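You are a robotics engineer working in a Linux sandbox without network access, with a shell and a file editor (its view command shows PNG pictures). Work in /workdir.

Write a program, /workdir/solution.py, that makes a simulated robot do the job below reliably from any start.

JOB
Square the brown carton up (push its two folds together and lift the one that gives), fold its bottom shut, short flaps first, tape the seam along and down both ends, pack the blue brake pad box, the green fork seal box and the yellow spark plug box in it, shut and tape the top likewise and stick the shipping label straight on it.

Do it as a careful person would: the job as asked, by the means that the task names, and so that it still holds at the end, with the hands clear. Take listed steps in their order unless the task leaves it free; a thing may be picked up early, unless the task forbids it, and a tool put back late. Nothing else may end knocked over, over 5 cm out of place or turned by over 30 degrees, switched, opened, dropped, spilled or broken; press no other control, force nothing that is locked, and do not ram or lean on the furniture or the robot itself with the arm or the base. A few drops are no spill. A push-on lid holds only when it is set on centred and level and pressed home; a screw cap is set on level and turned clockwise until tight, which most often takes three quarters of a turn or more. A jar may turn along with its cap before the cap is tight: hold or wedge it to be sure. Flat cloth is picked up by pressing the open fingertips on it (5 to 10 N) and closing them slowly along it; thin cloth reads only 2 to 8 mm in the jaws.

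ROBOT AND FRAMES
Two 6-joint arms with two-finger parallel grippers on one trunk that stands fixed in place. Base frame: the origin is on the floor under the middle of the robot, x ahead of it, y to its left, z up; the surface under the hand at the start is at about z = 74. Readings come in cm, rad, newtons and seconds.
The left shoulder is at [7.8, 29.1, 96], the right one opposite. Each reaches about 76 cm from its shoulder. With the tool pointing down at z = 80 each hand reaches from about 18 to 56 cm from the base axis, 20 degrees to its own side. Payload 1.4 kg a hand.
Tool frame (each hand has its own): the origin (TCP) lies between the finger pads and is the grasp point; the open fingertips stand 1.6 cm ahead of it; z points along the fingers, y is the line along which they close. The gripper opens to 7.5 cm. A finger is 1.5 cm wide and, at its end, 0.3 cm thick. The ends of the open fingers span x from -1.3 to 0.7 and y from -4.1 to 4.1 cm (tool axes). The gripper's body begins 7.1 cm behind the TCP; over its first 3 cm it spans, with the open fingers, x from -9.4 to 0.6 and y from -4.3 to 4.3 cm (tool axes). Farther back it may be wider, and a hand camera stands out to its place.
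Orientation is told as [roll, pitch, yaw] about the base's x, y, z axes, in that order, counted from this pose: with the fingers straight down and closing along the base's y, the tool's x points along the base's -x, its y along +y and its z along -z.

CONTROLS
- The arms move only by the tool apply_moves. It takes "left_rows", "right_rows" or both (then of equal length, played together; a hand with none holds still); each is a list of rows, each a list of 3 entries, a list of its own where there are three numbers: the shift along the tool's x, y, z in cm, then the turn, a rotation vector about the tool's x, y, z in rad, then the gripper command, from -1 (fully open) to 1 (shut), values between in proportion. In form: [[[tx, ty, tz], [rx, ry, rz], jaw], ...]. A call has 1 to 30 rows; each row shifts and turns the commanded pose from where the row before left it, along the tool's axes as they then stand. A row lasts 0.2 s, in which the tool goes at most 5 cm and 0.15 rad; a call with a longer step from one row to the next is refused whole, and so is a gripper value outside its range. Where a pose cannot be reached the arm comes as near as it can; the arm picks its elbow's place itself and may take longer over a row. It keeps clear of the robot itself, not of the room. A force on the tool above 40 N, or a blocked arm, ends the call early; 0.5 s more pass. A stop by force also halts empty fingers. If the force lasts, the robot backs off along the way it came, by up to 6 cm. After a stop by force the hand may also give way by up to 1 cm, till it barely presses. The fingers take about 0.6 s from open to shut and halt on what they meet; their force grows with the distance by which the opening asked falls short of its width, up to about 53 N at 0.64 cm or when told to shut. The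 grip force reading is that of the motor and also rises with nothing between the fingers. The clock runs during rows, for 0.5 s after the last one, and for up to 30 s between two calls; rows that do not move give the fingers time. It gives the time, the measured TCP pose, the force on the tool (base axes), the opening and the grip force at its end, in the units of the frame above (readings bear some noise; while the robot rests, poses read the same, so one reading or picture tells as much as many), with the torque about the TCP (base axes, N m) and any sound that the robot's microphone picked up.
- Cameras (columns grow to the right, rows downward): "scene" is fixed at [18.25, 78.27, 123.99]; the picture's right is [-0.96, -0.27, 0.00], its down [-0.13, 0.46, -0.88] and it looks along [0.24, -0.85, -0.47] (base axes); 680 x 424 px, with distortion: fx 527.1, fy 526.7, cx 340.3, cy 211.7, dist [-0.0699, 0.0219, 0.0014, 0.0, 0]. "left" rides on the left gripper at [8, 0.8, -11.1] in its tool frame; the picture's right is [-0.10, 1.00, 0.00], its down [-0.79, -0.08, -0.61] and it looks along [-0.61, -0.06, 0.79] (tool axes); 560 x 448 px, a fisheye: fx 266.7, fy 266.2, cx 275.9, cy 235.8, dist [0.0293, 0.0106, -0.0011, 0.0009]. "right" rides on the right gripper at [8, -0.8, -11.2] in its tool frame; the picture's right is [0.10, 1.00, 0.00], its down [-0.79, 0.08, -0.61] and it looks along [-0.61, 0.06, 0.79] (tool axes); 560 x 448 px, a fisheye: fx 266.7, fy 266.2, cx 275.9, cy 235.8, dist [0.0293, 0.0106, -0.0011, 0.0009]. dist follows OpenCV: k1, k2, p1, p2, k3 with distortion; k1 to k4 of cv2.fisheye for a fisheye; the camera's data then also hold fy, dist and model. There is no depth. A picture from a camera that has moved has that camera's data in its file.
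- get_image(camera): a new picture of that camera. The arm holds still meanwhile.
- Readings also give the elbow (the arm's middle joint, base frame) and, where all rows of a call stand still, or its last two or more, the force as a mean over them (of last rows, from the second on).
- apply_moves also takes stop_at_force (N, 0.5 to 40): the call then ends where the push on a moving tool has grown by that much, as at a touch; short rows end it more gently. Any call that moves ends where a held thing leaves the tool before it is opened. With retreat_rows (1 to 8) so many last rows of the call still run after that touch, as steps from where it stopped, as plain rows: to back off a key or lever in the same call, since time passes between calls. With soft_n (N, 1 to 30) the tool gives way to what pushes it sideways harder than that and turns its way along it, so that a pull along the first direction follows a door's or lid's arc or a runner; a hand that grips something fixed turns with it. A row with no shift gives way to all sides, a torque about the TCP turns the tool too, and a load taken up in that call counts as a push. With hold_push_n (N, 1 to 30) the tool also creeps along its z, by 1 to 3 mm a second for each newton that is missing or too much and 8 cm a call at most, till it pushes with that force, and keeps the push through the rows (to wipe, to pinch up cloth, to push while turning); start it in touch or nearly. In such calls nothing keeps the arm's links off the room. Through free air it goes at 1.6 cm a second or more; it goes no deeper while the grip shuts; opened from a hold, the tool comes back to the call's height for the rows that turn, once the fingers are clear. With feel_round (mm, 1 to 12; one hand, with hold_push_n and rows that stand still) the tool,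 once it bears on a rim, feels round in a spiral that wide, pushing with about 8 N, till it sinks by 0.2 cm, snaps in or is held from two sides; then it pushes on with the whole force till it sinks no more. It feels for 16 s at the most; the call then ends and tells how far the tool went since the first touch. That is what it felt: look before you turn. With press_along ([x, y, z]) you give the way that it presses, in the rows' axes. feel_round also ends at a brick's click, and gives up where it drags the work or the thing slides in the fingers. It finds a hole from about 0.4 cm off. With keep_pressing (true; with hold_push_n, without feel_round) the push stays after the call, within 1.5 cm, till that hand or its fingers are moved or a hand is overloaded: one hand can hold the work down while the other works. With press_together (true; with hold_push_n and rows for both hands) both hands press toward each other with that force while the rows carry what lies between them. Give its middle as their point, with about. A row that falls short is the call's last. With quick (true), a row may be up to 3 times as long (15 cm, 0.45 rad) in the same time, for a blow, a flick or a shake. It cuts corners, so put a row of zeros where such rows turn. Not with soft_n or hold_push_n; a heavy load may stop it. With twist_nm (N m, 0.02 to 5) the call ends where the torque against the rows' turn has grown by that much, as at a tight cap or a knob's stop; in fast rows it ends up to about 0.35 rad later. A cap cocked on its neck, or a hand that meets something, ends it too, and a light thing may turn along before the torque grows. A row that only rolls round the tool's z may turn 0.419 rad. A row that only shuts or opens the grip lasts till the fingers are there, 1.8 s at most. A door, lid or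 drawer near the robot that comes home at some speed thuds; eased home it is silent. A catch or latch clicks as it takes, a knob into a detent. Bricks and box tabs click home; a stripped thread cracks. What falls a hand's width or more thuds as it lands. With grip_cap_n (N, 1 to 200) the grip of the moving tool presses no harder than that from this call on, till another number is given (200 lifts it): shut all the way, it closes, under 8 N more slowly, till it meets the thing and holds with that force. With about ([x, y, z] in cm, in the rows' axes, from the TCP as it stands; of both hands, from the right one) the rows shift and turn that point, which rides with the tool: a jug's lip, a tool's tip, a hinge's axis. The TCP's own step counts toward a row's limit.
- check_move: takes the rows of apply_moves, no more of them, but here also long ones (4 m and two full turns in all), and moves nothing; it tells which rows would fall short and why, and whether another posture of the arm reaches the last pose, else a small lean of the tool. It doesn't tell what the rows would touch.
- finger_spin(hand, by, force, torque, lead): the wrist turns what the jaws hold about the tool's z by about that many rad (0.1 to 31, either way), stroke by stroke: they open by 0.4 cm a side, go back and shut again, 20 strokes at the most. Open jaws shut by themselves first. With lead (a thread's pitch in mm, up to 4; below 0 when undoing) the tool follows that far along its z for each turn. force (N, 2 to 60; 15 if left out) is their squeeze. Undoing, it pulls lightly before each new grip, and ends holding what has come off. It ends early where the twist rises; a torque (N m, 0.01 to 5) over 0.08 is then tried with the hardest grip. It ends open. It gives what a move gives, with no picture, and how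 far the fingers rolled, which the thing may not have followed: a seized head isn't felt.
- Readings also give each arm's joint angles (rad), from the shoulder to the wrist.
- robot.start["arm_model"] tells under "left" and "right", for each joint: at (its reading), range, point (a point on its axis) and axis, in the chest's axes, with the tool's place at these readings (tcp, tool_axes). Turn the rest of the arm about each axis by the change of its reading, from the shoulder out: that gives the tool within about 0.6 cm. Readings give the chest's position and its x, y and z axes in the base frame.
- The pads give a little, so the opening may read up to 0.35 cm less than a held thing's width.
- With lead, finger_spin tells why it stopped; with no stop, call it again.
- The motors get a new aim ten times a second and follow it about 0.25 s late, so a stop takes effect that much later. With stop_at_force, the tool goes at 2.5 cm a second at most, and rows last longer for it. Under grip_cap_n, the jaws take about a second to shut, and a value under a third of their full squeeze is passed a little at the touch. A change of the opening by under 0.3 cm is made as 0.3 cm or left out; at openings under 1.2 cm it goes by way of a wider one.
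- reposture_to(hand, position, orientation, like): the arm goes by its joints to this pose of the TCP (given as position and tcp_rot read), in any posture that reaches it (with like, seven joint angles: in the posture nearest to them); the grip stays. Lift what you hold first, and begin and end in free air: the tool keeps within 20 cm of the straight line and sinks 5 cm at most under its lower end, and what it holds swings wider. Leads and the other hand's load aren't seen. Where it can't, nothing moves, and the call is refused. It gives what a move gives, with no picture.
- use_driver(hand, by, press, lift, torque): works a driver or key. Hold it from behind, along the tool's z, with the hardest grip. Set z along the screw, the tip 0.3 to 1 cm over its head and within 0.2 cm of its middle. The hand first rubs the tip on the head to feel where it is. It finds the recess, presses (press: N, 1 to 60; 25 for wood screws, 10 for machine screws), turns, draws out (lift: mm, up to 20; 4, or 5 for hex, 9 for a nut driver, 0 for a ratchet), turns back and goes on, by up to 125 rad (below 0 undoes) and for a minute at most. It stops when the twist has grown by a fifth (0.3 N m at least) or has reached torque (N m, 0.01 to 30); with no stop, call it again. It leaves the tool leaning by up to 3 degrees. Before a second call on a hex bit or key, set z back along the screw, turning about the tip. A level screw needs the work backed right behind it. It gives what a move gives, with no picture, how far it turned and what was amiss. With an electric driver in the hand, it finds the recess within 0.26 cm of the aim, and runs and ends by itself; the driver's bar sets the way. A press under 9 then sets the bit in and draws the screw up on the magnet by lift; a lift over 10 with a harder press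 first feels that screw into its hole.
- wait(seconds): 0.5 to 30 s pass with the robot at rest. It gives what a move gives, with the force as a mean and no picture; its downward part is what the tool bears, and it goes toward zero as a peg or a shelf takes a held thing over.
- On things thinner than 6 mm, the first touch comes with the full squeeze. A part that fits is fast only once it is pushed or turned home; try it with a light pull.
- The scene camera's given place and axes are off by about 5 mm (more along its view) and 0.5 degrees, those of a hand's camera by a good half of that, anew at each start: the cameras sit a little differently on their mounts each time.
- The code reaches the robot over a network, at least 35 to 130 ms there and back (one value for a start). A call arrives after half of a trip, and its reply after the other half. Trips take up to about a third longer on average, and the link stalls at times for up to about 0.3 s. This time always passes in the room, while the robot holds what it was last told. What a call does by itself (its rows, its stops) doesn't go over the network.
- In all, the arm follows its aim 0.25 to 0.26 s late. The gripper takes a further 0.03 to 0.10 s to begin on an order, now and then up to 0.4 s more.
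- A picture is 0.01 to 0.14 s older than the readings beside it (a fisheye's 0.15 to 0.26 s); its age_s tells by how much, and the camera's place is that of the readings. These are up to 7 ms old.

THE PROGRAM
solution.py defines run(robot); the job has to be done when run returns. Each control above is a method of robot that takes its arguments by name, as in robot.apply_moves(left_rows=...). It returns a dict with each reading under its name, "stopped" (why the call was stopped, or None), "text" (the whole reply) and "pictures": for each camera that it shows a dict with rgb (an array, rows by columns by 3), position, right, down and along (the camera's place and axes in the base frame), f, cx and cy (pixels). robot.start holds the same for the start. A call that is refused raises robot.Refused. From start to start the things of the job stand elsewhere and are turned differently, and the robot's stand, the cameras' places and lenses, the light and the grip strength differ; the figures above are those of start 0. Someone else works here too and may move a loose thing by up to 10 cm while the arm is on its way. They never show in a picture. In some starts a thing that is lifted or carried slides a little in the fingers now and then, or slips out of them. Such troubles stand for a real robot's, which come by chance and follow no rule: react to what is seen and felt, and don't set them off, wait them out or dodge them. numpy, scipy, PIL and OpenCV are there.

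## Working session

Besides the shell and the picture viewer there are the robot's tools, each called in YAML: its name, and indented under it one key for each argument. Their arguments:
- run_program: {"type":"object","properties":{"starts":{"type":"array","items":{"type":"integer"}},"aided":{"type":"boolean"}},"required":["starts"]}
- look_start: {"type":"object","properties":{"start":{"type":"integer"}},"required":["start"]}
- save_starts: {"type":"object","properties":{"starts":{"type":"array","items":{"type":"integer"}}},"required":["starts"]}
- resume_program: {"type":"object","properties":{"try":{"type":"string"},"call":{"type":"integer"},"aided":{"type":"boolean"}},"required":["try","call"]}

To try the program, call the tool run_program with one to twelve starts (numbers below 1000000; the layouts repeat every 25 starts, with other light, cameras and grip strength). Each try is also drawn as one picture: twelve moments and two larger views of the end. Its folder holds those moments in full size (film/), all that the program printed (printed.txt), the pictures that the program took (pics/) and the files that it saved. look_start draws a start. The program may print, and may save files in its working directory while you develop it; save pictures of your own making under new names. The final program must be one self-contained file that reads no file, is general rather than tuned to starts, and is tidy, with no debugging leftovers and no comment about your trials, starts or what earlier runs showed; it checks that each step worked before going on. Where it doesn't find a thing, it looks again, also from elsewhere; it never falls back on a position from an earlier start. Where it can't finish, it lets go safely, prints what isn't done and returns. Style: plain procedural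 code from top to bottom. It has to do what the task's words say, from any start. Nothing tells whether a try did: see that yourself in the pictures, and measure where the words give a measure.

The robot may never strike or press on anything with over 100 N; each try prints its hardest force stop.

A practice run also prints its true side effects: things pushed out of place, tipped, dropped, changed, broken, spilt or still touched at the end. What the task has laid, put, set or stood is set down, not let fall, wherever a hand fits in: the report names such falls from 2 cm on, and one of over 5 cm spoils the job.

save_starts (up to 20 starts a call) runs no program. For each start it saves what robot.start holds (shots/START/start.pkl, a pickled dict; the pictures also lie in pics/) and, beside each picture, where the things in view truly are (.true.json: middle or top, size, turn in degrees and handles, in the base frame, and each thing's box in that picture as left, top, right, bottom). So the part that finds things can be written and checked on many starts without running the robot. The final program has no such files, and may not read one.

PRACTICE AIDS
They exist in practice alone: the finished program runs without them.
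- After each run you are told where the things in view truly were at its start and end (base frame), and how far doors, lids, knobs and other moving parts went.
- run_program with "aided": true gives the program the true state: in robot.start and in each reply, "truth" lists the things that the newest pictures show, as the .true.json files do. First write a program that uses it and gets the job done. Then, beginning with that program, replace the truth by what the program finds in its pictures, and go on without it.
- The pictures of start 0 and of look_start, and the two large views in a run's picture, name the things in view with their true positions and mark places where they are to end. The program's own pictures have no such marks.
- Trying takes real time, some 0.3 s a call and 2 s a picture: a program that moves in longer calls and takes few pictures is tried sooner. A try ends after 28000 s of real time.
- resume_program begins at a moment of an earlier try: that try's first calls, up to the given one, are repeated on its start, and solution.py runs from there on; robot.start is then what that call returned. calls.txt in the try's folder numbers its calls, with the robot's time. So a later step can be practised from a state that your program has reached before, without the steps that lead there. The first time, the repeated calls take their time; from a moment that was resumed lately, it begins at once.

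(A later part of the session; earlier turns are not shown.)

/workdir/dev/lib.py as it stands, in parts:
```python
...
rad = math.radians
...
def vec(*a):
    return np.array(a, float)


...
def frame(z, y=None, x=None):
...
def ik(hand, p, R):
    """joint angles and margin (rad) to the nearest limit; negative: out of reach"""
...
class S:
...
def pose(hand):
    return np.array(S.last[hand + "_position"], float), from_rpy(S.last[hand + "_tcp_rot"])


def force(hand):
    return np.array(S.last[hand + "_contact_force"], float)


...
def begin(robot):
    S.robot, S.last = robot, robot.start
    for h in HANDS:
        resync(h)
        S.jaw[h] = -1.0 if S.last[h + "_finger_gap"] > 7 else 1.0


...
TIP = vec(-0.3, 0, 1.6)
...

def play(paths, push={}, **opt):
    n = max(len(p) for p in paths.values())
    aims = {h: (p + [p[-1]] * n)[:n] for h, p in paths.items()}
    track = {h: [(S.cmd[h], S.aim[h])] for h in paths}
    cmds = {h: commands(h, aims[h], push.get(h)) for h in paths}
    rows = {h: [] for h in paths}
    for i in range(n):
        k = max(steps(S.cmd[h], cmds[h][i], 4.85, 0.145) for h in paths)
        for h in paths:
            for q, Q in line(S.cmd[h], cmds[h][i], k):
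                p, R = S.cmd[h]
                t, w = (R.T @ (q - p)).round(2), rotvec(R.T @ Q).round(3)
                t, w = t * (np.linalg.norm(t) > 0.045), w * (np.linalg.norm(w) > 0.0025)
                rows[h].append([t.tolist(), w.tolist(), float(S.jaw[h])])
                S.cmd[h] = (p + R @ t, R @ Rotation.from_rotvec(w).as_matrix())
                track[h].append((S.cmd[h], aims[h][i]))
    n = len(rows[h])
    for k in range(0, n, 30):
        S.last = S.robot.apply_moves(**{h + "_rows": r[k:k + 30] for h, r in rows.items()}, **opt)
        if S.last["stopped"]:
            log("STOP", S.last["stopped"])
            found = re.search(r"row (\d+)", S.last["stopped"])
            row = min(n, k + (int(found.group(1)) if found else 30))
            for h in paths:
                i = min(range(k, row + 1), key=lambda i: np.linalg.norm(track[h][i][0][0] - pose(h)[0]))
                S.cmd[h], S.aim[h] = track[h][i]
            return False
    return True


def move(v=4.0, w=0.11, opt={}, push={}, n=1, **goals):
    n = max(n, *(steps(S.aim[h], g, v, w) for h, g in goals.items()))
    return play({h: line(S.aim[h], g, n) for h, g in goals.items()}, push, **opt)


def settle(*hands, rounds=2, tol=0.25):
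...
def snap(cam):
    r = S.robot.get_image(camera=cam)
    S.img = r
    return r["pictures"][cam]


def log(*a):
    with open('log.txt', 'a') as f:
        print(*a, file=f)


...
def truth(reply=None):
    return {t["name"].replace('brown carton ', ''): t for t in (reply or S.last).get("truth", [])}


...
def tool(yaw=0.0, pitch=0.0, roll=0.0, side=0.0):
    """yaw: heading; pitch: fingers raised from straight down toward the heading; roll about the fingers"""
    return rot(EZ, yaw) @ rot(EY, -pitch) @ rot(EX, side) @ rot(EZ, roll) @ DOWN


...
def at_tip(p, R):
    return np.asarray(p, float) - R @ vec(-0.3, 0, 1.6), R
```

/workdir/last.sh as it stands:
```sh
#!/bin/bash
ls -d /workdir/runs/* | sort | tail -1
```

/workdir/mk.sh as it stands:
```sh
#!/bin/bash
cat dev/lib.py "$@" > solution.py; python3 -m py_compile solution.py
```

```bash
cd /workdir; cat $(./last.sh)/log.txt
```

```text
above      [48.0, -7.0, 74.2] -90.0 0 lw 2.0 rw 2.0 bw 178.0 C [48.0, -33.0, 74.9] tipL [47.6  5.2 76.3] tipR [ 48.1 -35.4  76.2] [ 0.9 -0.2  1.4] [ 0.  -0.3  0.8]
down       [48.0, -7.0, 74.2] -90.0 0 lw 2.0 rw 2.0 bw 178.0 C [48.0, -33.0, 74.9] tipL [46.7  5.6 74. ] tipR [ 48.3 -35.4  76.2] [-4.4  3.2 16.8] [-0.5 -0.2  1.3]
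--- 10 74.4
hover      [48.0, -7.0, 74.2] -90.0 0 lw 2.0 rw 2.0 bw 178.0 C [48.0, -33.0, 74.9] tipL [46.7  5.6 74. ] tipR [ 47.9 -34.9  74.5] [-5.6  4.6 16.3] [-3.   0.5  1.3]
in         [48.0, -6.1, 74.2] -90.0 0 lw 2.0 rw 2.0 bw 178.0 C [48.1, -32.1, 74.9] tipL [46.7  5.6 74. ] tipR [ 48.  -32.1  74.2] [-4.6  2.9 16.2] [ 3.9 -2.4  1.2]
F10        [47.9, -5.1, 74.2] -90.0 0 lw 2.0 rw 2.0 bw 178.0 C [48.0, -31.1, 74.9] tipL [46.6  5.3 74.1] tipR [ 47.8 -30.8  74.3] [-4.7 10.1 18.4] [ 1.7 -9.6 -1.5]
F20        [47.6, -5.1, 74.3] -90.0 0 lw 2.0 rw 2.0 bw 178.0 C [47.8, -31.1, 75.1] tipL [46.6  5.1 74.2] tipR [ 47.5 -30.4  74.5] [-3.9 16.7 15. ] [  0.7 -19.6  -1.2]
F26        [47.5, -5.1, 74.4] -90.0 1 lw 2.0 rw 2.0 bw 178.0 C [47.6, -31.1, 75.6] tipL [46.6  5.  74.3] tipR [ 47.3 -30.2  75.1] [-4.4 22.  17.1] [  1.5 -25.1  -1.2]
lift       [47.5, -5.1, 74.9] -89.0 4 lw 2.0 rw 2.0 bw 178.0 C [47.8, -31.0, 77.4] tipL [46.6  5.  74.3] tipR [ 47.5 -30.1  76.8] [-5.8 20.7 16.6] [ -0.2 -22.5  -0.7]
free       [47.5, -5.3, 74.2] -89.0 0 lw 2.0 rw 2.0 bw 178.0 C [47.8, -31.3, 74.9] tipL [47.   5.4 74. ] tipR [ 48.2 -33.   75.1] [-3.3  3.5 15.4] [-4.3  0.9  1.2]
--- 18 74.4
hover      [47.5, -5.3, 74.2] -89.0 0 lw 2.0 rw 2.0 bw 178.0 C [47.8, -31.3, 74.9] tipL [47.   5.4 74. ] tipR [ 47.8 -34.9  74.2] [-3.4  3.4 15.2] [-3.6  1.   1.6]
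in         [47.5, -5.3, 74.2] -89.0 0 lw 2.0 rw 2.0 bw 178.0 C [47.8, -31.3, 74.9] tipL [47.   5.5 74. ] tipR [ 48.  -33.4  74.2] [-2.7  2.8 15. ] [ 3.2 -5.8  2.7]
F10        [47.6, -5.3, 74.2] -90.0 0 lw 2.0 rw 2.0 bw 178.0 C [47.8, -31.3, 74.8] tipL [46.9  5.2 74.2] tipR [ 47.7 -30.9  74.3] [-2.7  8.8 16.7] [ 3.  -9.  -0.8]
F20        [47.2, -5.3, 74.2] -90.0 0 lw 2.0 rw 2.0 bw 178.0 C [47.1, -31.3, 74.9] tipL [46.9  5.  74.3] tipR [ 47.  -30.5  74.4] [-4.  16.6 16. ] [  2.5 -20.2  -1. ]
F26        [46.7, -5.3, 74.2] -91.0 0 lw 2.0 rw 2.0 bw 178.0 C [46.5, -31.3, 75.0] tipL [46.9  4.9 74.3] tipR [ 46.4 -30.3  74.6] [-3.8 19.3 15.9] [  1.8 -25.6  -1.5]
lift       [46.6, -5.3, 74.8] -90.0 3 lw 2.0 rw 2.0 bw 178.0 C [46.5, -31.2, 77.0] tipL [46.9  4.8 74.3] tipR [ 46.4 -30.2  76.5] [-3.  19.7 14. ] [  0.  -22.2  -1. ]
free       [46.9, -5.3, 74.2] -90.0 0 lw 2.0 rw 2.0 bw 178.0 C [46.9, -31.3, 74.9] tipL [47.1  5.5 74. ] tipR [ 47.  -33.   74.8] [-1.5  3.  15.2] [-2.7  1.5  1.1]
--- 30 74.5
hover      [46.9, -5.3, 74.2] -90.0 0 lw 2.0 rw 2.0 bw 178.0 C [46.9, -31.3, 74.9] tipL [47.1  5.5 74. ] tipR [ 48.  -35.1  74.5] [-1.6  2.1 14.7] [-2.2  1.4  1.1]
in         [46.9, -5.3, 74.2] -90.0 0 lw 2.0 rw 2.0 bw 178.0 C [46.9, -31.3, 74.9] tipL [47.1  5.5 74. ] tipR [ 48.2 -32.1  74.3] [-2.   2.2 15.8] [ 3.  -4.6  2.3]
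F10        [46.5, -5.3, 74.2] -89.0 0 lw 2.0 rw 2.0 bw 178.0 C [46.8, -31.3, 74.9] tipL [47.   5.2 74.2] tipR [ 47.8 -30.8  74.4] [-5.1 10.1 15.9] [  1.5 -10.3  -0.7]
F20        [46.3, -5.3, 74.2] -89.0 0 lw 2.0 rw 2.0 bw 178.0 C [46.5, -31.3, 75.0] tipL [47.   5.  74.2] tipR [ 47.4 -30.4  74.6] [-3.7 17.  15.6] [  1.9 -20.6  -1.3]
F26        [46.2, -5.3, 74.3] -90.0 1 lw 2.0 rw 2.0 bw 178.0 C [46.4, -31.2, 75.3] tipL [47.   4.8 74.3] tipR [ 47.3 -30.2  75. ] [-4.2 21.6 16.8] [  1.7 -25.8  -1.6]
lift       [46.2, -5.2, 74.9] -90.0 4 lw 2.0 rw 2.0 bw 178.0 C [46.3, -31.1, 77.3] tipL [47.   4.8 74.3] tipR [ 47.1 -30.1  76.9] [-4.5 21.1 15.9] [  0.2 -23.8  -0.5]
free       [46.1, -5.3, 74.2] -90.0 0 lw 2.0 rw 2.0 bw 178.0 C [46.2, -31.3, 74.9] tipL [47.1  5.5 74. ] tipR [ 47.5 -32.6  75.1] [-3.1  2.4 13.7] [-3.9  1.8  1.2]
--- 30 74.7
hover      [46.1, -5.3, 74.2] -90.0 0 lw 2.0 rw 2.0 bw 178.0 C [46.2, -31.3, 74.9] tipL [47.1  5.5 74. ] tipR [ 47.9 -35.2  74.5] [-3.6  2.7 14.8] [-4.1  1.3  1.2]
in         [46.1, -5.3, 74.2] -90.0 0 lw 2.0 rw 2.0 bw 178.0 C [46.2, -31.3, 74.9] tipL [47.1  5.5 74. ] tipR [ 48.  -31.8  74.3] [-3.9  3.1 15.3] [ 3.  -3.3  1.3]
F10        [45.9, -5.3, 74.2] -89.0 0 lw 2.0 rw 2.0 bw 178.0 C [46.2, -31.3, 74.9] tipL [47.   5.2 74.2] tipR [ 47.7 -30.8  74.4] [-3.3 10.8 16.3] [  3.7 -12.3  -2.6]
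F20        [45.8, -5.3, 74.3] -90.0 0 lw 2.0 rw 2.0 bw 178.0 C [46.0, -31.3, 75.2] tipL [47.   5.  74.3] tipR [ 47.4 -30.4  74.8] [-3.4 14.9 16.1] [  2.8 -20.5  -1.9]
F26        [45.7, -5.3, 74.5] -90.0 1 lw 2.0 rw 2.0 bw 178.0 C [45.8, -31.2, 75.8] tipL [47.   4.8 74.3] tipR [ 47.2 -30.2  75.5] [-4.1 20.2 14.8] [  2.4 -26.5  -1.3]
lift       [45.6, -5.2, 75.0] -90.0 4 lw 2.0 rw 2.0 bw 178.0 C [45.6, -31.1, 77.7] tipL [47.   4.8 74.3] tipR [ 47.1 -30.1  77.3] [-5.2 20.7 15.6] [ -0.3 -23.8  -0.1]
free       [45.6, -5.3, 74.2] -90.0 0 lw 2.0 rw 2.0 bw 178.0 C [45.6, -31.3, 74.9] tipL [47.1  5.4 74.1] tipR [ 47.2 -32.4  75.4] [-2.2  4.2 14.8] [-4.   1.3  1.1]
--- 30 74.9
hover      [45.6, -5.3, 74.2] -90.0 0 lw 2.0 rw 2.0 bw 178.0 C [45.6, -31.3, 74.9] tipL [47.1  5.4 74. ] tipR [ 47.5 -35.1  74.5] [-2.9  3.9 15.8] [-1.   0.8 -0.3]
in         [45.6, -5.3, 74.2] -90.0 0 lw 2.0 rw 2.0 bw 178.0 C [45.6, -31.3, 74.9] tipL [47.1  5.5 74. ] tipR [ 47.8 -31.3  74.4] [-3.   3.2 15.4] [ 3.1 -1.5 -1.9]
F10        [45.4, -5.3, 74.2] -90.0 0 lw 2.0 rw 2.0 bw 178.0 C [45.6, -31.3, 75.1] tipL [47.   5.2 74.2] tipR [ 47.6 -30.8  74.7] [-2.8  9.4 15.9] [ 2.7 -9.9 -2.6]
F20        [45.2, -5.3, 74.4] -90.0 1 lw 2.0 rw 2.0 bw 178.0 C [45.3, -31.2, 75.8] tipL [47.   5.  74.3] tipR [ 47.3 -30.4  75.3] [-2.3 16.9 15.3] [  1.6 -19.   -1.3]
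F26        [45.2, -5.3, 74.7] -90.0 3 lw 2.1 rw 2.0 bw 178.0 C [45.2, -31.2, 76.5] tipL [47.   4.8 74.3] tipR [ 47.2 -30.2  76.1] [-3.7 20.5 14.9] [  2.6 -24.6  -0.4]
lift       [45.2, -5.2, 75.2] -90.0 5 lw 2.1 rw 2.1 bw 178.0 C [45.3, -31.0, 78.4] tipL [47.   4.8 74.3] tipR [ 47.3 -30.   78. ] [-3.  20.3 15.4] [  0.2 -22.2   0.1]
free       [45.2, -5.4, 74.2] -90.0 0 lw 2.0 rw 2.0 bw 178.0 C [45.3, -31.4, 74.9] tipL [47.1  5.4 74. ] tipR [ 47.6 -32.6  75.9] [-3.   4.1 14.4] [-4.   1.   1.6]
```

```bash
cd /workdir; cat > dev/e1.py <<'EOF'

def th(tag):
    T = truth()
    c = T['brown carton']
    log(f'{tag:8s}', c['centre'], c['yaw'], c['tilt'], ' '.join(f"{''.join(w[0] for w in k.split())}={t['now']:.1f}" for k, t in sorted(T.items(), key=lambda k: k[0].split()[::-1]) if 'now' in t and abs(t['now']) > 0.3 and k not in ('back wall', 'right wall')),
        'L', (pose('left')[0] + pose('left')[1] @ TIP).round(1), 'R', (pose('right')[0] + pose('right')[1] @ TIP).round(1), force('left'), force('right'))
    return T['left wall']['now']


def run(robot):
    begin(robot)
    xc, yc = 48, -7
    S.jaw['left'] = S.jaw['right'] = 1
    RL = frame(vec(0.6, -0.35, -0.7), x=(0.3, 1, 0))
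    RR = lambda s: tool(0, 10, 0, s)
    log(ik('left', *at_tip((xc-14, yc-8, 75), RL)))
    move(left=at_tip((xc-14.5, yc-8, 84), RL), right=at_tip((xc+2, yc-23, 84), RR(35)))
    move(v=1.5, left=at_tip((xc-14.5, yc-8, 76), RL), right=at_tip((xc+2, yc-23, 76), RR(35))); th('above')
    move(v=0.4, right=at_tip((xc+2, yc-23, 75.0), RR(35)), push=dict(right=(0, 0, -8))); th('hold')
    move(v=0.4, left=at_tip((xc-14.5, yc-8, 74.8), RL)); settle('left'); th('hover')
    move(v=0.4, left=at_tip((xc-11.5, yc-8, 74.9), RL)); th('in')
    for x, z in ((-11.3, 76), (-10.5, 77.5), (-9, 78), (-7.5, 77)):
        move(v=0.4, left=at_tip((xc+x, yc-8, z), RL)); th('up')
    snap('scene')
    move(v=0.4, left=at_tip((xc-7.5, yc-8, 74.4), RL), push=dict(left=(0, 0, -6))); th('press')
    move(v=1, right=at_tip((xc, yc-23, 78), RR(35)), push=dict(right=(0, 0, 0)))
    move(v=1, right=at_tip((xc, yc-28, 78), RR(50)))
    move(v=0.5, right=at_tip((xc, yc-28, 74.4), RR(50))); th('down')
    move(v=0.5, right=at_tip((xc, yc-25, 74.4), RR(50))); th('in')
    for a in (5, 10, 20, 30):
        move(v=0.5, right=at_tip((xc, yc-11-14*math.cos(rad(a)), 74.2+14*math.sin(rad(a))), RR(50))); th('a%d' % a)
    snap('scene')
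    move(v=1, right=at_tip((xc, yc-30, 78), RR(50))); th('free')
    move(v=1, left=at_tip((xc-15, yc-8, 77), RL), push=dict(left=(0, 0, 0))); th('free')
    robot.wait(seconds=3)
    snap('scene'); S.last = S.img if 'left_position' in S.img else S.last; th('end')
EOF
./mk.sh dev/e1.py
```

```text
(no output)
```

run_program:
  starts: [18]
  aided: true

```text
start 18: the program ran to its end; ended at 42 s after 26 calls; force stops 0; side effects: none; picture: runs/017_start18/film.png
truly, at the start (base frame, cm): brown carton middle [48.0, -7.0, 74.2], turned -90.0 degrees; blue brake pad box middle [40.9, 29.7, 75.8], turned 0.0 degrees; brown carton inside top [43.5, -7.0, 81.8], turned -90.0 degrees; green fork seal box middle [40.6, 14.8, 75.7], turned -1.0 degrees; yellow spark plug box middle [41.3, 22.2, 75.7], turned 1.0 degrees; shipping label middle [58.4, 14.0, 81.5], turned -103.0 degrees; brown carton front bottom flap middle [39.1, -7.0, 74.2], turned to 0.0 degrees (shut 90.0, open 0.0); brown carton left bottom flap middle [39.5, -3.5, 74.8], turned to 0.0 degrees (shut 90.0, open 0.0); orange spares tray middle [40.9, 22.2, 74.7], turned -90.0 degrees; brown carton back bottom flap middle [39.1, -22.0, 75.1], turned to 0.0 degrees (shut 90.0, open 0.0); brown carton left wall middle [48.0, -3.5, 74.8], turned to 2.0 degrees (shut 90.0, open 0.0); brown carton right bottom flap middle [39.5, -25.5, 74.4], turned to -0.0 degrees (shut 90.0, open 0.0); brown carton back wall middle [48.0, -22.0, 75.1], turned to 178.0 degrees (shut 90.0, open 0.0); brown carton right wall middle [48.0, -25.5, 74.4], turned to 2.0 degrees (shut 90.0, open 0.0); brown carton left top flap middle [56.5, -3.5, 74.8], turned to 0.0 degrees (shut 90.0, open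 0.0); brown carton front top flap middle [56.9, -7.0, 74.2], turned to 0.0 degrees (shut 90.0, open 0.0)
truly, at the end (base frame, cm): brown carton middle [55.1, -7.1, 74.2], turned -97.0 degrees; blue brake pad box middle [40.9, 29.7, 75.8], turned 0.0 degrees; brown carton inside top [50.7, -6.5, 81.9], turned -97.0 degrees; green fork seal box middle [40.6, 14.8, 75.7], turned -1.0 degrees; yellow spark plug box middle [41.3, 22.2, 75.7], turned 1.0 degrees; shipping label middle [58.4, 14.0, 81.5], turned -103.0 degrees; brown carton right wall middle [52.8, -25.5, 74.4], turned to 2.0 degrees (shut 90.0, open 0.0); brown carton back bottom flap middle [44.4, -20.9, 75.1], turned to 0.3 degrees (shut 90.0, open 0.0); red tape gun middle [53.4, -50.0, 76.9], turned -16.0 degrees; brown carton right bottom flap middle [44.4, -24.4, 74.5], turned to 0.0 degrees (shut 90.0, open 0.0); brown carton front bottom flap middle [46.3, -6.0, 74.2], turned to -0.1 degrees (shut 90.0, open 0.0); brown carton left bottom flap middle [47.1, -2.5, 74.8], turned to 0.0 degrees (shut 90.0, open 0.0); brown carton back wall middle [53.2, -22.0, 75.1], turned to 178.0 degrees (shut 90.0, open 0.0); brown carton back top flap middle [62.1, -23.1, 75.1], turned to 0.0 degrees (shut 90.0, open 0.0); brown carton left wall middle [55.5, -3.6, 74.8], turned to 2.0 degrees (shut 90.0, open 0.0); brown carton left top flap middle [64.0, -4.6, 74.8], turned to 0.0 degrees (shut 90.0, open 0.0)
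truly, parts that move: brown carton front bottom flap turns from 90 (shut) to 0 (open) degrees: 0 at the start, -0.3 to 0 on the way, -0.1 at the end; brown carton left bottom flap turns from 90 (shut) to 0 (open) degrees: 0 at the start, 0 to 0 on the way, 0 at the end; brown carton back bottom flap turns from 90 (shut) to 0 (open) degrees: 0 at the start, -0.8 to 0.3 on the way, 0.3 at the end; brown carton left wall turns from 90 (shut) to 0 (open) degrees: 2 at the start, 2 to 22.9 on the way, 2 at the end; brown carton right bottom flap turns from 90 (shut) to 0 (open) degrees: -0 at the start, -0 to -0 on the way, 0 at the end; brown carton back wall turns from 90 (shut) to 0 (open) degrees: 178 at the start, 157.1 to 178 on the way, 178 at the end; brown carton right wall turns from 90 (shut) to 0 (open) degrees: 2 at the start, 2 to 22.9 on the way, 2 at the end; brown carton left top flap turns from 90 (shut) to 0 (open) degrees: 0 at the start, 0 to 0 on the way, 0 at the end
```

```bash
cd /workdir; cat $(./last.sh)/log.txt
```

```text
(array([ 1.22,  0.91,  1.7 , -0.11,  2.04, -0.87]), np.float64(1.0679374643708015))
above    [48.0, -7.0, 74.2] -90.0 0 lw=2.0 L [ 33.4 -14.9  76.4] R [ 50.1 -30.1  76.3] [ 0.4 -0.7  1.5] [0.2 0.1 0.8]
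hold     [48.0, -7.0, 74.6] -90.0 2 lw=2.0 L [ 33.5 -15.1  76.5] R [ 50.  -30.2  75. ] [ 0.1 -0.6  1.2] [-2.3  0.1 11. ]
hover    [48.0, -7.0, 74.6] -90.0 2 lw=2.0 L [ 33.5 -15.5  74.9] R [ 50.  -30.2  75. ] [-1.   2.7  1.9] [-3.   0.  10.3]
in       [48.3, -7.0, 74.6] -91.0 2 lw=2.0 L [ 35.2 -15.8  74.9] R [ 50.  -30.2  75. ] [-5.2  5.   3.3] [-2.1  0.3  9.8]
up       [48.7, -6.9, 74.6] -92.0 2 lw=2.0 L [ 35.5 -15.6  74.9] R [ 50.1 -30.1  74.9] [-3.8 -0.5 -0.7] [-2.7  0.4  9.5]
up       [49.8, -6.9, 74.6] -94.0 2 lw=2.0 L [ 36.4 -14.4  75.1] R [ 50.2 -30.1  75. ] [-2.1  1.3 -1.8] [-2.   0.4  9.9]
up       [51.4, -6.9, 74.6] -98.0 2 bbf=-0.8 lw=2.0 L [ 37.8 -13.8  75.4] R [ 50.4 -30.1  75. ] [-3.   2.8 -0.8] [-1.7  0.   9.5]
up       [53.3, -7.3, 74.6] -102.0 2 lw=2.0 L [ 39.3 -13.2  75.2] R [ 50.6 -30.2  75. ] [-4.6  6.1  2.5] [-1.  -0.4  9.8]
press    [54.1, -7.7, 74.6] -103.0 2 lw=2.0 L [ 39.8 -13.3  74.8] R [ 50.7 -30.5  75. ] [-11.7   8.9  18.1] [-1.   0.3 10. ]
down     [55.3, -9.0, 74.2] -105.0 0 lw=2.0 L [ 40.9 -14.1  74.8] R [ 48.6 -35.3  74.8] [-4.2  5.4 11.8] [-3.8  2.9  1.1]
in       [55.5, -8.7, 74.2] -104.0 0 lw=2.0 L [ 41.1 -14.1  74.8] R [ 48.4 -33.6  74.6] [-3.2  4.7 10.1] [ 3.  -9.   2.7]
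a5       [55.0, -7.2, 74.2] -98.0 0 lw=2.0 L [ 41.2 -14.2  74.8] R [ 47.9 -32.4  74.8] [-3.2  4.6  9.9] [ 3.3 -4.9 -2.4]
a10      [55.0, -7.1, 74.2] -97.0 0 lw=5.1 L [ 41.2 -14.2  74.8] R [ 47.6 -32.2  75.8] [-3.2  5.5 10. ] [ 3.3 -3.9 -2. ]
a20      [55.0, -7.1, 74.2] -97.0 0 lw=13.8 L [ 41.2 -14.2  74.8] R [ 47.7 -31.8  78. ] [-3.8  4.5  9.8] [ 4.3 -6.1 -3.1]
a30      [55.1, -7.1, 74.2] -97.0 0 lw=22.9 L [ 41.2 -14.2  74.8] R [ 47.9 -31.   80.3] [-3.9  5.2 10.2] [ 3.9 -5.8 -2. ]
free     [55.1, -7.1, 74.2] -97.0 0 ftf=0.4 lw=2.0 L [ 41.2 -14.2  74.8] R [ 47.8 -37.2  78.4] [-3.   5.4 10.4] [-3.7  3.9  1.1]
free     [55.1, -7.1, 74.2] -97.0 0 ftf=0.4 lw=2.0 L [ 33.  -13.9  75.4] R [ 47.8 -37.2  78.4] [ 2.3 -4.2 -3.2] [-5.3  3.6  0.8]
end      [55.1, -7.1, 74.2] -97.0 0 ftf=0.4 lw=2.0 L [ 33.  -13.9  75.4] R [ 47.8 -37.2  78.4] [ 2.3 -4.2 -3.2] [-5.3  3.6  0.8]
```

```bash
cd /workdir; d=$(./last.sh); cut -c1-260 $d/calls.txt | head -30; ls $d/film $d/pics
```

```text
1 4.5 s apply_moves
2 6.3 s apply_moves
3 7.5 s apply_moves
4 9.0 s apply_moves
5 9.8 s apply_moves
6 10.6 s apply_moves
7 12.8 s apply_moves
8 14.0 s apply_moves
9 15.7 s apply_moves
10 17.1 s apply_moves
11 18.7 s apply_moves
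12 18.8 s get_image
13 20.8 s apply_moves
14 22.2 s apply_moves
15 24.1 s apply_moves
16 26.3 s apply_moves
17 28.1 s apply_moves
18 29.3 s apply_moves
19 30.5 s apply_moves
20 32.1 s apply_moves
21 33.8 s apply_moves
22 33.9 s get_image
23 36.1 s apply_moves
24 38.4 s apply_moves
25 42.0 s wait
26 42.1 s get_image
/workdir/runs/017_start18/film:
00_0s.png
01_6s.png
02_13s.png
03_19s.png
04_19s.png
05_24s.png
06_24s.png
07_29s.png
08_34s.png
09_42s.png
10_42s.png
11_42s.png

/workdir/runs/017_start18/pics:
000_left.json
000_left.png
000_right.json
000_right.png
000_scene.json
000_scene.png
015_scene.json
015_scene.png
027_scene.json
027_scene.png
032_scene.json
032_scene.png
```

View /workdir/runs/017_start18/film.png

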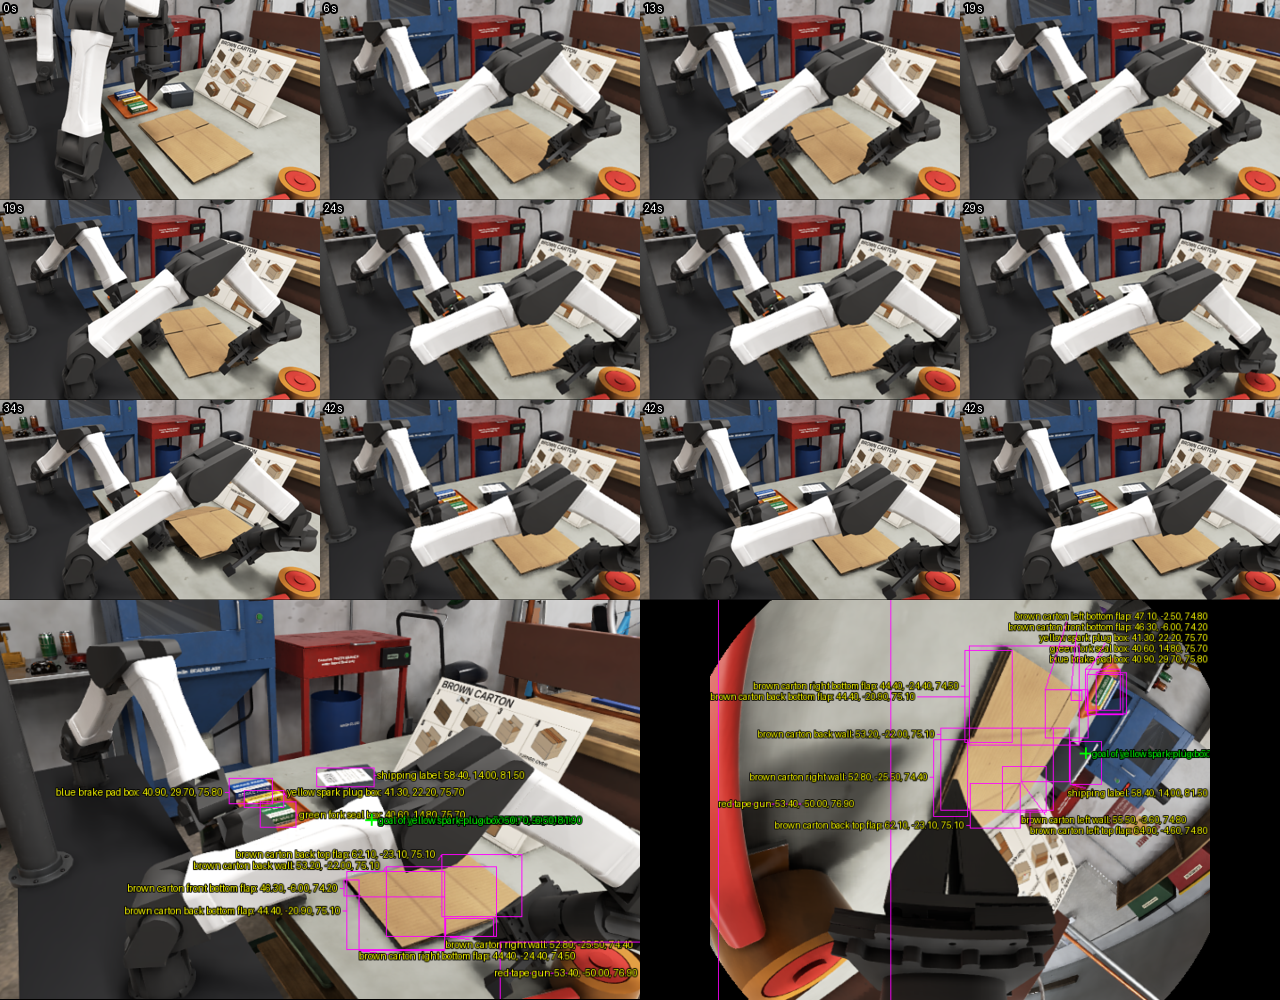

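```bash
cd /workdir; cat > dev/th.py <<'EOF'


def th(tag):
    T = truth()
    c = T.get('brown carton') or dict(centre=0, yaw=0, tilt=0)
    log(f'{tag:8s}', c['centre'], c['yaw'], c['tilt'], ' '.join(f"{''.join(w[0] for w in k.split())}={t['now']:.1f}" for k, t in sorted(T.items(), key=lambda k: k[0].split()[::-1]) if 'now' in t and abs(t['now']) > 0.3 and k not in ('back wall', 'right wall')),
        'L', (pose('left')[0] + pose('left')[1] @ TIP).round(1), 'R', (pose('right')[0] + pose('right')[1] @ TIP).round(1), force('left'), force('right'))
    return (T.get('left wall') or T.get('right wall'))['now']


def at(p, R, point):
    return np.asarray(p, float) - R @ np.asarray(point, float), R
EOF
cat > dev/e1.py <<'EOF'

def run(robot):
    begin(robot)
    xc, yc = 48, -7
    S.jaw['left'] = -1
    S.jaw['right'] = 1
    RL = tool(25, 5, 0, -40)
    PL = vec(0.6, 3.75, 1.6)
    RR = lambda s: tool(-25, 5, 0, s)
    PR = vec(0.6, 0, 1.6)
    log(ik('left', *at((xc-3, yc+12, 74), RL, PL)))
    move(left=at((xc-3, yc+12, 84), RL, PL), right=at((xc-3, yc-28, 84), RR(25), PR))
    move(v=1.5, left=at((xc-3, yc+12, 76), RL, PL), right=at((xc-3, yc-28, 76), RR(25), PR)); th('above')
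    move(v=0.4, left=at((xc-3, yc+12, 74.0), RL, PL), push=dict(left=(0, 0, -6))); th('down')
    for sr, z in ((8, 74.4), (35, 74.5), (35, 74.7), (35, 74.9), (35, 75.1)):
        log('---', sr, z)
        move(v=1, right=at((xc-3, yc-28, z+1), RR(sr), PR))
        move(v=0.4, right=at((xc-3, yc-28, z), RR(sr), PR)); settle('right'); th('hover')
        move(v=0.5, right=at((xc-3, yc-24.5, z), RR(sr), PR)); th('in')
        for F in (10, 20, 26):
            move(n=4, left=S.aim['left'], right=at((xc-3, yc-24.5, z + F * 0.04), RR(sr), PR), push=dict(left=(0, -F * 0.8, -8), right=(0, F, 0.03 * F)))
            if th('F%d' % F) > 10:
                snap('scene'); return
        move(n=4, right=at((xc-3, yc-24.5, z + 2.5), RR(sr), PR))
        if th('lift') > 10:
            snap('scene'); return
        if sr == 8: snap('left'); snap('scene')
        move(n=4, right=at((xc-3, yc-24.5, z + 0.3), RR(sr), PR))
        move(n=4, left=S.aim['left'], right=at((xc-3, yc-26, z + 0.3), RR(sr), PR), push=dict(left=(0, 0, -6), right=(0, 0, 0))); th('free')
    snap('scene')
EOF
./mk.sh dev/th.py dev/e1.py
```

```text
(no output)
```

run_program:
  starts: [18]
  aided: true

```text
start 18: the program ran to its end; ended at 18 s after 13 calls; force stops 0; side effects: pc carton is still touched; pc carton right is still touched; pc carton front bottom is still touched; picture: runs/018_start18/film.png
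truly, at the start (base frame, cm): brown carton middle [48.0, -7.0, 74.2], turned -90.0 degrees; blue brake pad box middle [40.9, 29.7, 75.8], turned 0.0 degrees; brown carton inside top [43.5, -7.0, 81.8], turned -90.0 degrees; green fork seal box middle [40.6, 14.8, 75.7], turned -1.0 degrees; yellow spark plug box middle [41.3, 22.2, 75.7], turned 1.0 degrees; shipping label middle [58.4, 14.0, 81.5], turned -103.0 degrees; brown carton front bottom flap middle [39.1, -7.0, 74.2], turned to 0.0 degrees (shut 90.0, open 0.0); brown carton left bottom flap middle [39.5, -3.5, 74.8], turned to 0.0 degrees (shut 90.0, open 0.0); orange spares tray middle [40.9, 22.2, 74.7], turned -90.0 degrees; brown carton back bottom flap middle [39.1, -22.0, 75.1], turned to 0.0 degrees (shut 90.0, open 0.0); brown carton left wall middle [48.0, -3.5, 74.8], turned to 2.0 degrees (shut 90.0, open 0.0); brown carton right bottom flap middle [39.5, -25.5, 74.4], turned to -0.0 degrees (shut 90.0, open 0.0); brown carton back wall middle [48.0, -22.0, 75.1], turned to 178.0 degrees (shut 90.0, open 0.0); brown carton right wall middle [48.0, -25.5, 74.4], turned to 2.0 degrees (shut 90.0, open 0.0); brown carton left top flap middle [56.5, -3.5, 74.8], turned to 0.0 degrees (shut 90.0, open 0.0); brown carton front top flap middle [56.9, -7.0, 74.2], turned to 0.0 degrees (shut 90.0, open 0.0)
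truly, at the end (base frame, cm): brown carton middle [48.6, -5.3, 74.2], turned -93.0 degrees; blue brake pad box middle [40.9, 29.7, 75.8], turned 0.0 degrees; brown carton inside top [44.2, -5.0, 81.8], turned -93.0 degrees; green fork seal box middle [40.6, 14.8, 75.7], turned -1.0 degrees; yellow spark plug box middle [41.3, 22.2, 75.7], turned 1.0 degrees; shipping label middle [58.4, 14.0, 81.5], turned -103.0 degrees; brown carton left bottom flap middle [40.3, -1.1, 76.4], turned to 0.0 degrees (shut 90.0, open 0.0); brown carton left wall middle [48.8, -1.5, 76.4], turned to 14.4 degrees (shut 90.0, open 0.0); brown carton right bottom flap middle [39.3, -23.2, 76.0], turned to -0.0 degrees (shut 90.0, open 0.0); brown carton front bottom flap middle [39.8, -4.8, 74.2], turned to 0.0 degrees (shut 90.0, open 0.0); brown carton back wall middle [48.0, -19.8, 78.3], turned to 165.6 degrees (shut 90.0, open 0.0); brown carton back bottom flap middle [39.1, -19.4, 78.3], turned to 0.0 degrees (shut 90.0, open 0.0); brown carton left top flap middle [57.3, -1.9, 76.4], turned to 0.0 degrees (shut 90.0, open 0.0); brown carton back top flap middle [56.9, -20.2, 78.3], turned to 0.0 degrees (shut 90.0, open 0.0); orange spares tray middle [40.9, 22.2, 74.7], turned -90.0 degrees; label feeder middle [60.9, 13.4, 77.7], turned -103.0 degrees
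truly, parts that move: brown carton front bottom flap turns from 90 (shut) to 0 (open) degrees: 0 at the start, 0 to 0 on the way, 0 at the end; brown carton left bottom flap turns from 90 (shut) to 0 (open) degrees: 0 at the start, 0 to 0 on the way, 0 at the end; brown carton back bottom flap turns from 90 (shut) to 0 (open) degrees: 0 at the start, 0 to 0 on the way, 0 at the end; brown carton left wall turns from 90 (shut) to 0 (open) degrees: 2 at the start, 2 to 14.4 on the way, 14.4 at the end; brown carton right bottom flap turns from 90 (shut) to 0 (open) degrees: -0 at the start, -0 to -0 on the way, -0 at the end; brown carton back wall turns from 90 (shut) to 0 (open) degrees: 178 at the start, 165.6 to 178 on the way, 165.6 at the end; brown carton right wall turns from 90 (shut) to 0 (open) degrees: 2 at the start, 2 to 14.3 on the way, 14.3 at the end; brown carton left top flap turns from 90 (shut) to 0 (open) degrees: 0 at the start, 0 to 0 on the way, 0 at the end
```

```bash
cd /workdir; cat $(./last.sh)/log.txt
```

```text
(array([ 0.38,  0.75,  1.87, -0.08,  1.17,  0.91]), np.float64(1.1348206129143148))
above    [48.0, -7.0, 74.2] -90.0 0 lw=2.0 L [46.5  2.5 78.7] R [ 45.7 -35.6  76.3] [ 0.9 -0.1  1.3] [-0.1 -0.3  0.7]
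down     [48.0, -7.0, 74.2] -90.0 0 lw=2.0 L [45.5  3.  76.2] R [ 45.9 -35.7  76.2] [-1.5  2.3 10.1] [-1.  -0.1  1.4]
--- 8 74.4
hover    [48.0, -7.0, 74.2] -90.0 0 lw=2.0 L [45.5  3.  76.2] R [ 45.3 -35.2  74.4] [-2.7  3.2 11.3] [-3.7  1.5  0.2]
in       [48.3, -6.2, 74.2] -91.0 0 lw=2.0 L [45.5  3.  76.2] R [ 45.6 -32.6  74.1] [-1.4  3.9 10.5] [ 3.  -2.9  1.5]
F10      [48.8, -5.2, 74.2] -92.0 0 lw=2.0 L [45.4  2.7 76.3] R [ 45.4 -31.1  74.2] [-1.  10.3 12.5] [ 1.3 -9.4 -2.1]
F20      [48.7, -5.2, 74.2] -92.0 0 lw=3.7 L [45.4  2.5 76.5] R [ 45.  -30.8  74.7] [-1.3 17.4 13.3] [  1.  -17.4  -1.7]
F26      [48.6, -5.2, 74.2] -93.0 0 lw=6.0 L [45.3  2.3 76.5] R [ 44.8 -30.5  75.3] [-3.4 22.5 16. ] [  1.2 -22.1  -0.2]
lift     [48.6, -5.3, 74.2] -93.0 0 lw=14.3 L [45.3  2.3 76.5] R [ 44.9 -30.2  77.4] [-2.  22.  14.3] [ -0.1 -22.1   0.7]
```

```bash
cd /workdir; python3 - <<'EOF'
import re
s=open('dev/lib.py').read()
s=s.replace('''def play(paths, push={}, **opt):
    n = max(len(p) for p in paths.values())''','''def play(paths, push={}, jaw={}, **opt):
    n = max(len(p) for p in paths.values())
    jaws = {h: np.linspace(S.jaw[h], jaw.get(h, S.jaw[h]), n + 1)[1:] for h in paths}
    S.jaw.update(jaw)''')
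s=s.replace("float(S.jaw[h])])","float(jaws[h][i])])")
s=s.replace('''def move(v=4.0, w=0.11, opt={}, push={}, n=1, **goals):''','''def move(v=4.0, w=0.11, opt={}, push={}, jaw={}, n=1, **goals):''')
s=s.replace("for h, g in goals.items()}, push, **opt)","for h, g in goals.items()}, push, jaw, **opt)")
s=s.replace('''        if S.last["stopped"]:
            log("STOP"''','''        if 'short' in S.last['text']:
            log('SHORT', S.last['text'][:300])
        if S.last["stopped"]:
            log("STOP"''')
open('dev/lib.py','w').write(s)
EOF
cat > dev/e1.py <<'EOF'

def run(robot):
    begin(robot)
    xc, yc = 48, -7
    S.jaw['left'] = -1
    S.jaw['right'] = 1
    RL = tool(25, 5, 0, -40)
    PL = vec(0.6, 3.75, 1.6)
    RR = lambda s: tool(-25, 5, 0, s)
    PR = vec(0.6, 0, 1.6)
    x = xc - 1
    move(left=at((x, yc+12, 84), RL, PL), right=at((x, yc-28, 84), RR(8), PR))
    move(v=1.5, left=at((x, yc+12, 76), RL, PL), right=at((x, yc-28, 75.4), RR(8), PR)); th('above')
    move(v=0.4, left=at((x, yc+12, 74.0), RL, PL), right=at((x, yc-28, 74.4), RR(8), PR), push=dict(left=(0, 0, -6))); th('down')
    move(v=0.5, right=at((x, yc-24.5, 74.4), RR(8), PR)); th('in')
    for F, z in ((15, 74.6), (22, 75.5), (22, 77)):
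        move(n=4, left=S.aim['left'], right=at((x, yc-24.5, z), RR(8), PR), push=dict(left=(0, -F * 0.8, -8), right=(0, F, 0.03 * F))); th('F')
    by = yc - 9.5
    arc = lambda a, r=15.0: at((x, by - r * math.cos(rad(a)) - 0.3 * math.sin(rad(a)), 73.6 + r * math.sin(rad(a)) + 0.6 * (a > 95)), RR(min(50, 8 + (a - 14) * 0.4)), PR)
    move(n=5, left=S.aim['left'], right=arc(25), push=dict(left=(0, -6, -6), right=(0, 6, 1))); th('a25')
    move(n=8, left=at((x, yc+12.3, 74.0), RL, PR), jaw=dict(left=1)); th('shut')
    def sweep(a0, a1):
        n = int(abs(a1 - a0) / 4) + 1
        play(dict(right=[arc(a) for a in np.linspace(a0, a1, n + 1)[1:]])); th('a%d' % a1)
    move(n=5, left=S.aim['left'], right=arc(45), push=dict(left=(0, -1, -5), right=(0, 1, 1))); th('a45')
    sweep(45, 60); sweep(60, 75); sweep(75, 90)
    snap('scene')
    sweep(90, 70); sweep(70, 50); sweep(50, 90); sweep(90, 105)
    sweep(105, 70); sweep(70, 50); sweep(50, 105); sweep(105, 120)
    snap('scene')
    sweep(120, 70)
    S.last = robot.wait(seconds=10); th('wait')
    snap('scene')
EOF
./mk.sh dev/th.py dev/e1.py
```

```text
(no output)
```

run_program:
  starts: [18]
  aided: true

```text
start 18: the program ran to its end; ended at 54 s after 26 calls; force stops 0; side effects: pc label is still touched; picture: runs/019_start18/film.png
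truly, at the start (base frame, cm): brown carton middle [48.0, -7.0, 74.2], turned -90.0 degrees; blue brake pad box middle [40.9, 29.7, 75.8], turned 0.0 degrees; brown carton inside top [43.5, -7.0, 81.8], turned -90.0 degrees; green fork seal box middle [40.6, 14.8, 75.7], turned -1.0 degrees; yellow spark plug box middle [41.3, 22.2, 75.7], turned 1.0 degrees; shipping label middle [58.4, 14.0, 81.5], turned -103.0 degrees; brown carton front bottom flap middle [39.1, -7.0, 74.2], turned to 0.0 degrees (shut 90.0, open 0.0); brown carton left bottom flap middle [39.5, -3.5, 74.8], turned to 0.0 degrees (shut 90.0, open 0.0); orange spares tray middle [40.9, 22.2, 74.7], turned -90.0 degrees; brown carton back bottom flap middle [39.1, -22.0, 75.1], turned to 0.0 degrees (shut 90.0, open 0.0); brown carton left wall middle [48.0, -3.5, 74.8], turned to 2.0 degrees (shut 90.0, open 0.0); brown carton right bottom flap middle [39.5, -25.5, 74.4], turned to -0.0 degrees (shut 90.0, open 0.0); brown carton back wall middle [48.0, -22.0, 75.1], turned to 178.0 degrees (shut 90.0, open 0.0); brown carton right wall middle [48.0, -25.5, 74.4], turned to 2.0 degrees (shut 90.0, open 0.0); brown carton left top flap middle [56.5, -3.5, 74.8], turned to 0.0 degrees (shut 90.0, open 0.0); brown carton front top flap middle [56.9, -7.0, 74.2], turned to 0.0 degrees (shut 90.0, open 0.0)
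truly, at the end (base frame, cm): brown carton middle [50.1, 0.1, 74.2], turned -97.0 degrees; blue brake pad box middle [41.5, 31.8, 75.8], turned -1.0 degrees; brown carton inside top [45.7, 0.6, 81.8], turned -97.0 degrees; green fork seal box middle [41.0, 16.9, 75.7], turned -2.0 degrees; yellow spark plug box middle [41.8, 24.3, 75.7], turned 0.0 degrees; shipping label middle [59.9, 16.2, 82.2], turned -97.0 degrees; brown carton left wall middle [50.5, 3.6, 74.8], turned to 2.0 degrees (shut 90.0, open 0.0); brown carton left bottom flap middle [42.1, 4.6, 74.9], turned to -1.1 degrees (shut 90.0, open 0.0); brown carton front bottom flap middle [41.3, 1.1, 74.3], turned to 1.2 degrees (shut 90.0, open 0.0); brown carton left top flap middle [58.9, 2.6, 74.9], turned to -1.0 degrees (shut 90.0, open 0.0); brown carton front top flap middle [58.9, -1.0, 74.3], turned to 1.1 degrees (shut 90.0, open 0.0); brown carton right wall middle [47.9, -18.3, 74.4], turned to 2.0 degrees (shut 90.0, open 0.0); brown carton back wall middle [48.3, -14.8, 75.1], turned to 178.0 degrees (shut 90.0, open 0.0); label feeder middle [62.5, 16.0, 77.7], turned -97.0 degrees; orange spares tray middle [41.4, 24.4, 74.7], turned -91.0 degrees; brown carton right bottom flap middle [39.5, -17.3, 74.4], turned to -0.1 degrees (shut 90.0, open 0.0)
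truly, parts that move: brown carton front bottom flap turns from 90 (shut) to 0 (open) degrees: 0 at the start, -0.5 to 1.2 on the way, 1.2 at the end; brown carton left bottom flap turns from 90 (shut) to 0 (open) degrees: 0 at the start, -1.1 to 0.7 on the way, -1.1 at the end; brown carton back bottom flap turns from 90 (shut) to 0 (open) degrees: 0 at the start, 0 to 0.4 on the way, 0.4 at the end; brown carton left wall turns from 90 (shut) to 0 (open) degrees: 2 at the start, 2 to 2 on the way, 2 at the end; brown carton right bottom flap turns from 90 (shut) to 0 (open) degrees: -0 at the start, -0.1 to -0 on the way, -0.1 at the end; brown carton back wall turns from 90 (shut) to 0 (open) degrees: 178 at the start, 178 to 178 on the way, 178 at the end; brown carton right wall turns from 90 (shut) to 0 (open) degrees: 2 at the start, 2 to 2 on the way, 2 at the end; brown carton left top flap turns from 90 (shut) to 0 (open) degrees: 0 at the start, -1 to 1.3 on the way, -1 at the end
```

```bash
cd /workdir; cat $(./last.sh)/log.txt
```

```text
above    [48.0, -7.0, 74.2] -90.0 0 lw=2.0 L [48.5  2.4 79.4] R [ 47.8 -35.6  75.7] [-2.5  1.6  6.6] [ 0.1 -0.3  0.7]
down     [48.0, -7.0, 74.2] -90.0 0 lw=2.0 L [48.8  2.7 78.6] R [ 48.2 -35.7  74.8] [-11.7   1.7  22.4] [-0.4 -0.2  1.5]
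in       [48.3, -5.5, 74.2] -91.0 0 lw=2.0 L [48.8  2.7 78.5] R [ 47.9 -31.9  74.2] [-12.    2.1  22.4] [ 4.6 -2.5 -0.1]
F        [47.5, -1.9, 74.2] -97.0 0 lw=2.0 L [48.7  2.  78.7] R [ 44.7 -27.7  74.4] [-12.2  10.7  22.7] [-0.4 -7.6 -0.5]
F        [46.8, -0.7, 74.5] -102.0 2 lw=2.0 L [48.6  1.5 78.8] R [ 41.8 -25.9  75.3] [-11.8  15.8  22.1] [ -2.2 -12.   -1.9]
F        [46.8, -0.7, 75.0] -102.0 4 lw=2.0 L [48.6  1.5 78.8] R [ 41.9 -25.8  77. ] [-11.1  15.9  21.6] [ -4.6 -12.6  -1.7]
a25      [47.6, -1.8, 75.8] -97.0 9 ltf=0.4 lw=2.0 L [48.7  1.9 78.6] R [ 45.  -27.5  79.7] [-13.9   6.8  22.9] [-0.3 -2.4 -1.9]
shut     [47.7, -2.0, 75.8] -97.0 9 ltf=0.5 lw=2.0 L [46.9  4.8 76.2] R [ 45.3 -27.6  79.8] [-16.6   8.6  22.6] [-0.6 -2.1 -1.6]
a45      [48.1, -2.1, 77.1] -95.0 15 ltf=0.5 lw=2.0 L [47.1  5.2 76.2] R [ 46.5 -27.2  83.9] [-17.5   5.7  22.4] [ 2.6 -2.3  0.3]
a60      [48.1, -2.0, 77.7] -95.0 18 ltf=0.5 lw=2.0 L [47.   5.3 76.1] R [ 46.6 -26.5  85.9] [-16.    5.1  21.1] [ 0.5 -7.3  1.5]
a75      [47.9, -1.5, 78.0] -97.0 20 ftf=-0.5 ltf=0.9 lw=2.0 L [47.   5.3 76.1] R [ 45.9 -25.4  87. ] [-15.7   4.6  20.8] [ -3.3 -14.1   4.5]
a90      [47.8, -1.3, 77.9] -98.0 20 ftf=-0.9 ltf=1.3 lw=2.0 L [47.   5.3 76.1] R [ 45.5 -24.9  86.7] [-15.8   5.   21.8] [ -6.9 -24.8   7.2]
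a70      [48.0, -1.4, 78.0] -97.0 21 ftf=-0.9 ltf=1.3 lw=2.0 L [47.   5.3 76.2] R [ 45.9 -25.5  87. ] [-17.3   5.5  23.4] [-7.3 -6.4  1.8]
a50      [48.3, -2.1, 77.6] -95.0 18 ftf=-0.9 ltf=1.3 lw=2.0 L [47.   5.3 76.2] R [ 47.  -26.9  85.4] [-16.7   6.5  24. ] [-5.   0.6 -0.2]
a90      [47.9, -1.2, 78.0] -98.0 20 ftf=-0.9 ltf=1.3 lw=2.0 L [47.   5.3 76.1] R [ 45.6 -24.8  86.9] [-15.8   4.5  21. ] [ -7.2 -24.1   8.5]
a105     [50.1, 0.8, 77.7] -96.0 19 fbf=-0.5 lbf=0.7 ftf=-0.9 ltf=1.1 lw=2.0 L [48.7  6.6 76.2] R [ 48.  -23.   86.1] [-3.8  9.7 16.5] [ -4.6 -22.7   5.4]
a70      [50.1, 0.8, 78.0] -97.0 21 fbf=-0.5 lbf=0.7 ftf=-0.9 ltf=1.1 lw=2.0 L [48.8  6.5 76.3] R [ 47.8 -23.4  87.4] [-6.5  8.7 16.1] [-3.2 -0.8 -2.4]
a50      [50.1, 0.1, 74.2] -97.0 0 fbf=1.2 lbf=-1.1 ftf=1.1 ltf=-1.0 lw=2.0 L [49.   6.7 75.7] R [ 47.5 -26.4  85.8] [-13.    7.4  19.3] [-3.5  0.6 -0.6]
a105     [50.1, 0.1, 74.2] -97.0 0 bbf=0.4 fbf=1.2 lbf=-1.1 ftf=1.1 ltf=-1.0 lw=2.0 L [49.   6.7 75.6] R [ 47.7 -12.6  89.2] [-9.4  6.7 17.3] [ 3.8  0.3 -0.2]
a120     [50.1, 0.1, 74.2] -97.0 0 bbf=0.4 fbf=1.2 lbf=-1.1 ftf=1.1 ltf=-1.0 lw=2.0 L [48.9  6.7 75.6] R [47.8 -8.9 88.3] [-9.2  6.  16. ] [ 0.8 -0.3  2. ]
a70      [50.1, 0.1, 74.2] -97.0 0 fbf=1.2 lbf=-1.1 ftf=1.1 ltf=-1.0 lw=2.0 L [48.9  6.8 75.5] R [ 47.7 -21.9  88.5] [-8.6  6.2 15.7] [-4.2  0.5 -0.2]
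wait     [50.1, 0.1, 74.2] -97.0 0 fbf=1.2 lbf=-1.1 ftf=1.1 ltf=-1.0 lw=2.0 L [48.9  6.8 75.4] R [ 47.7 -22.1  88.4] [-9.3  5.5 15.3] [-3.3  0.7 -0.7]
```

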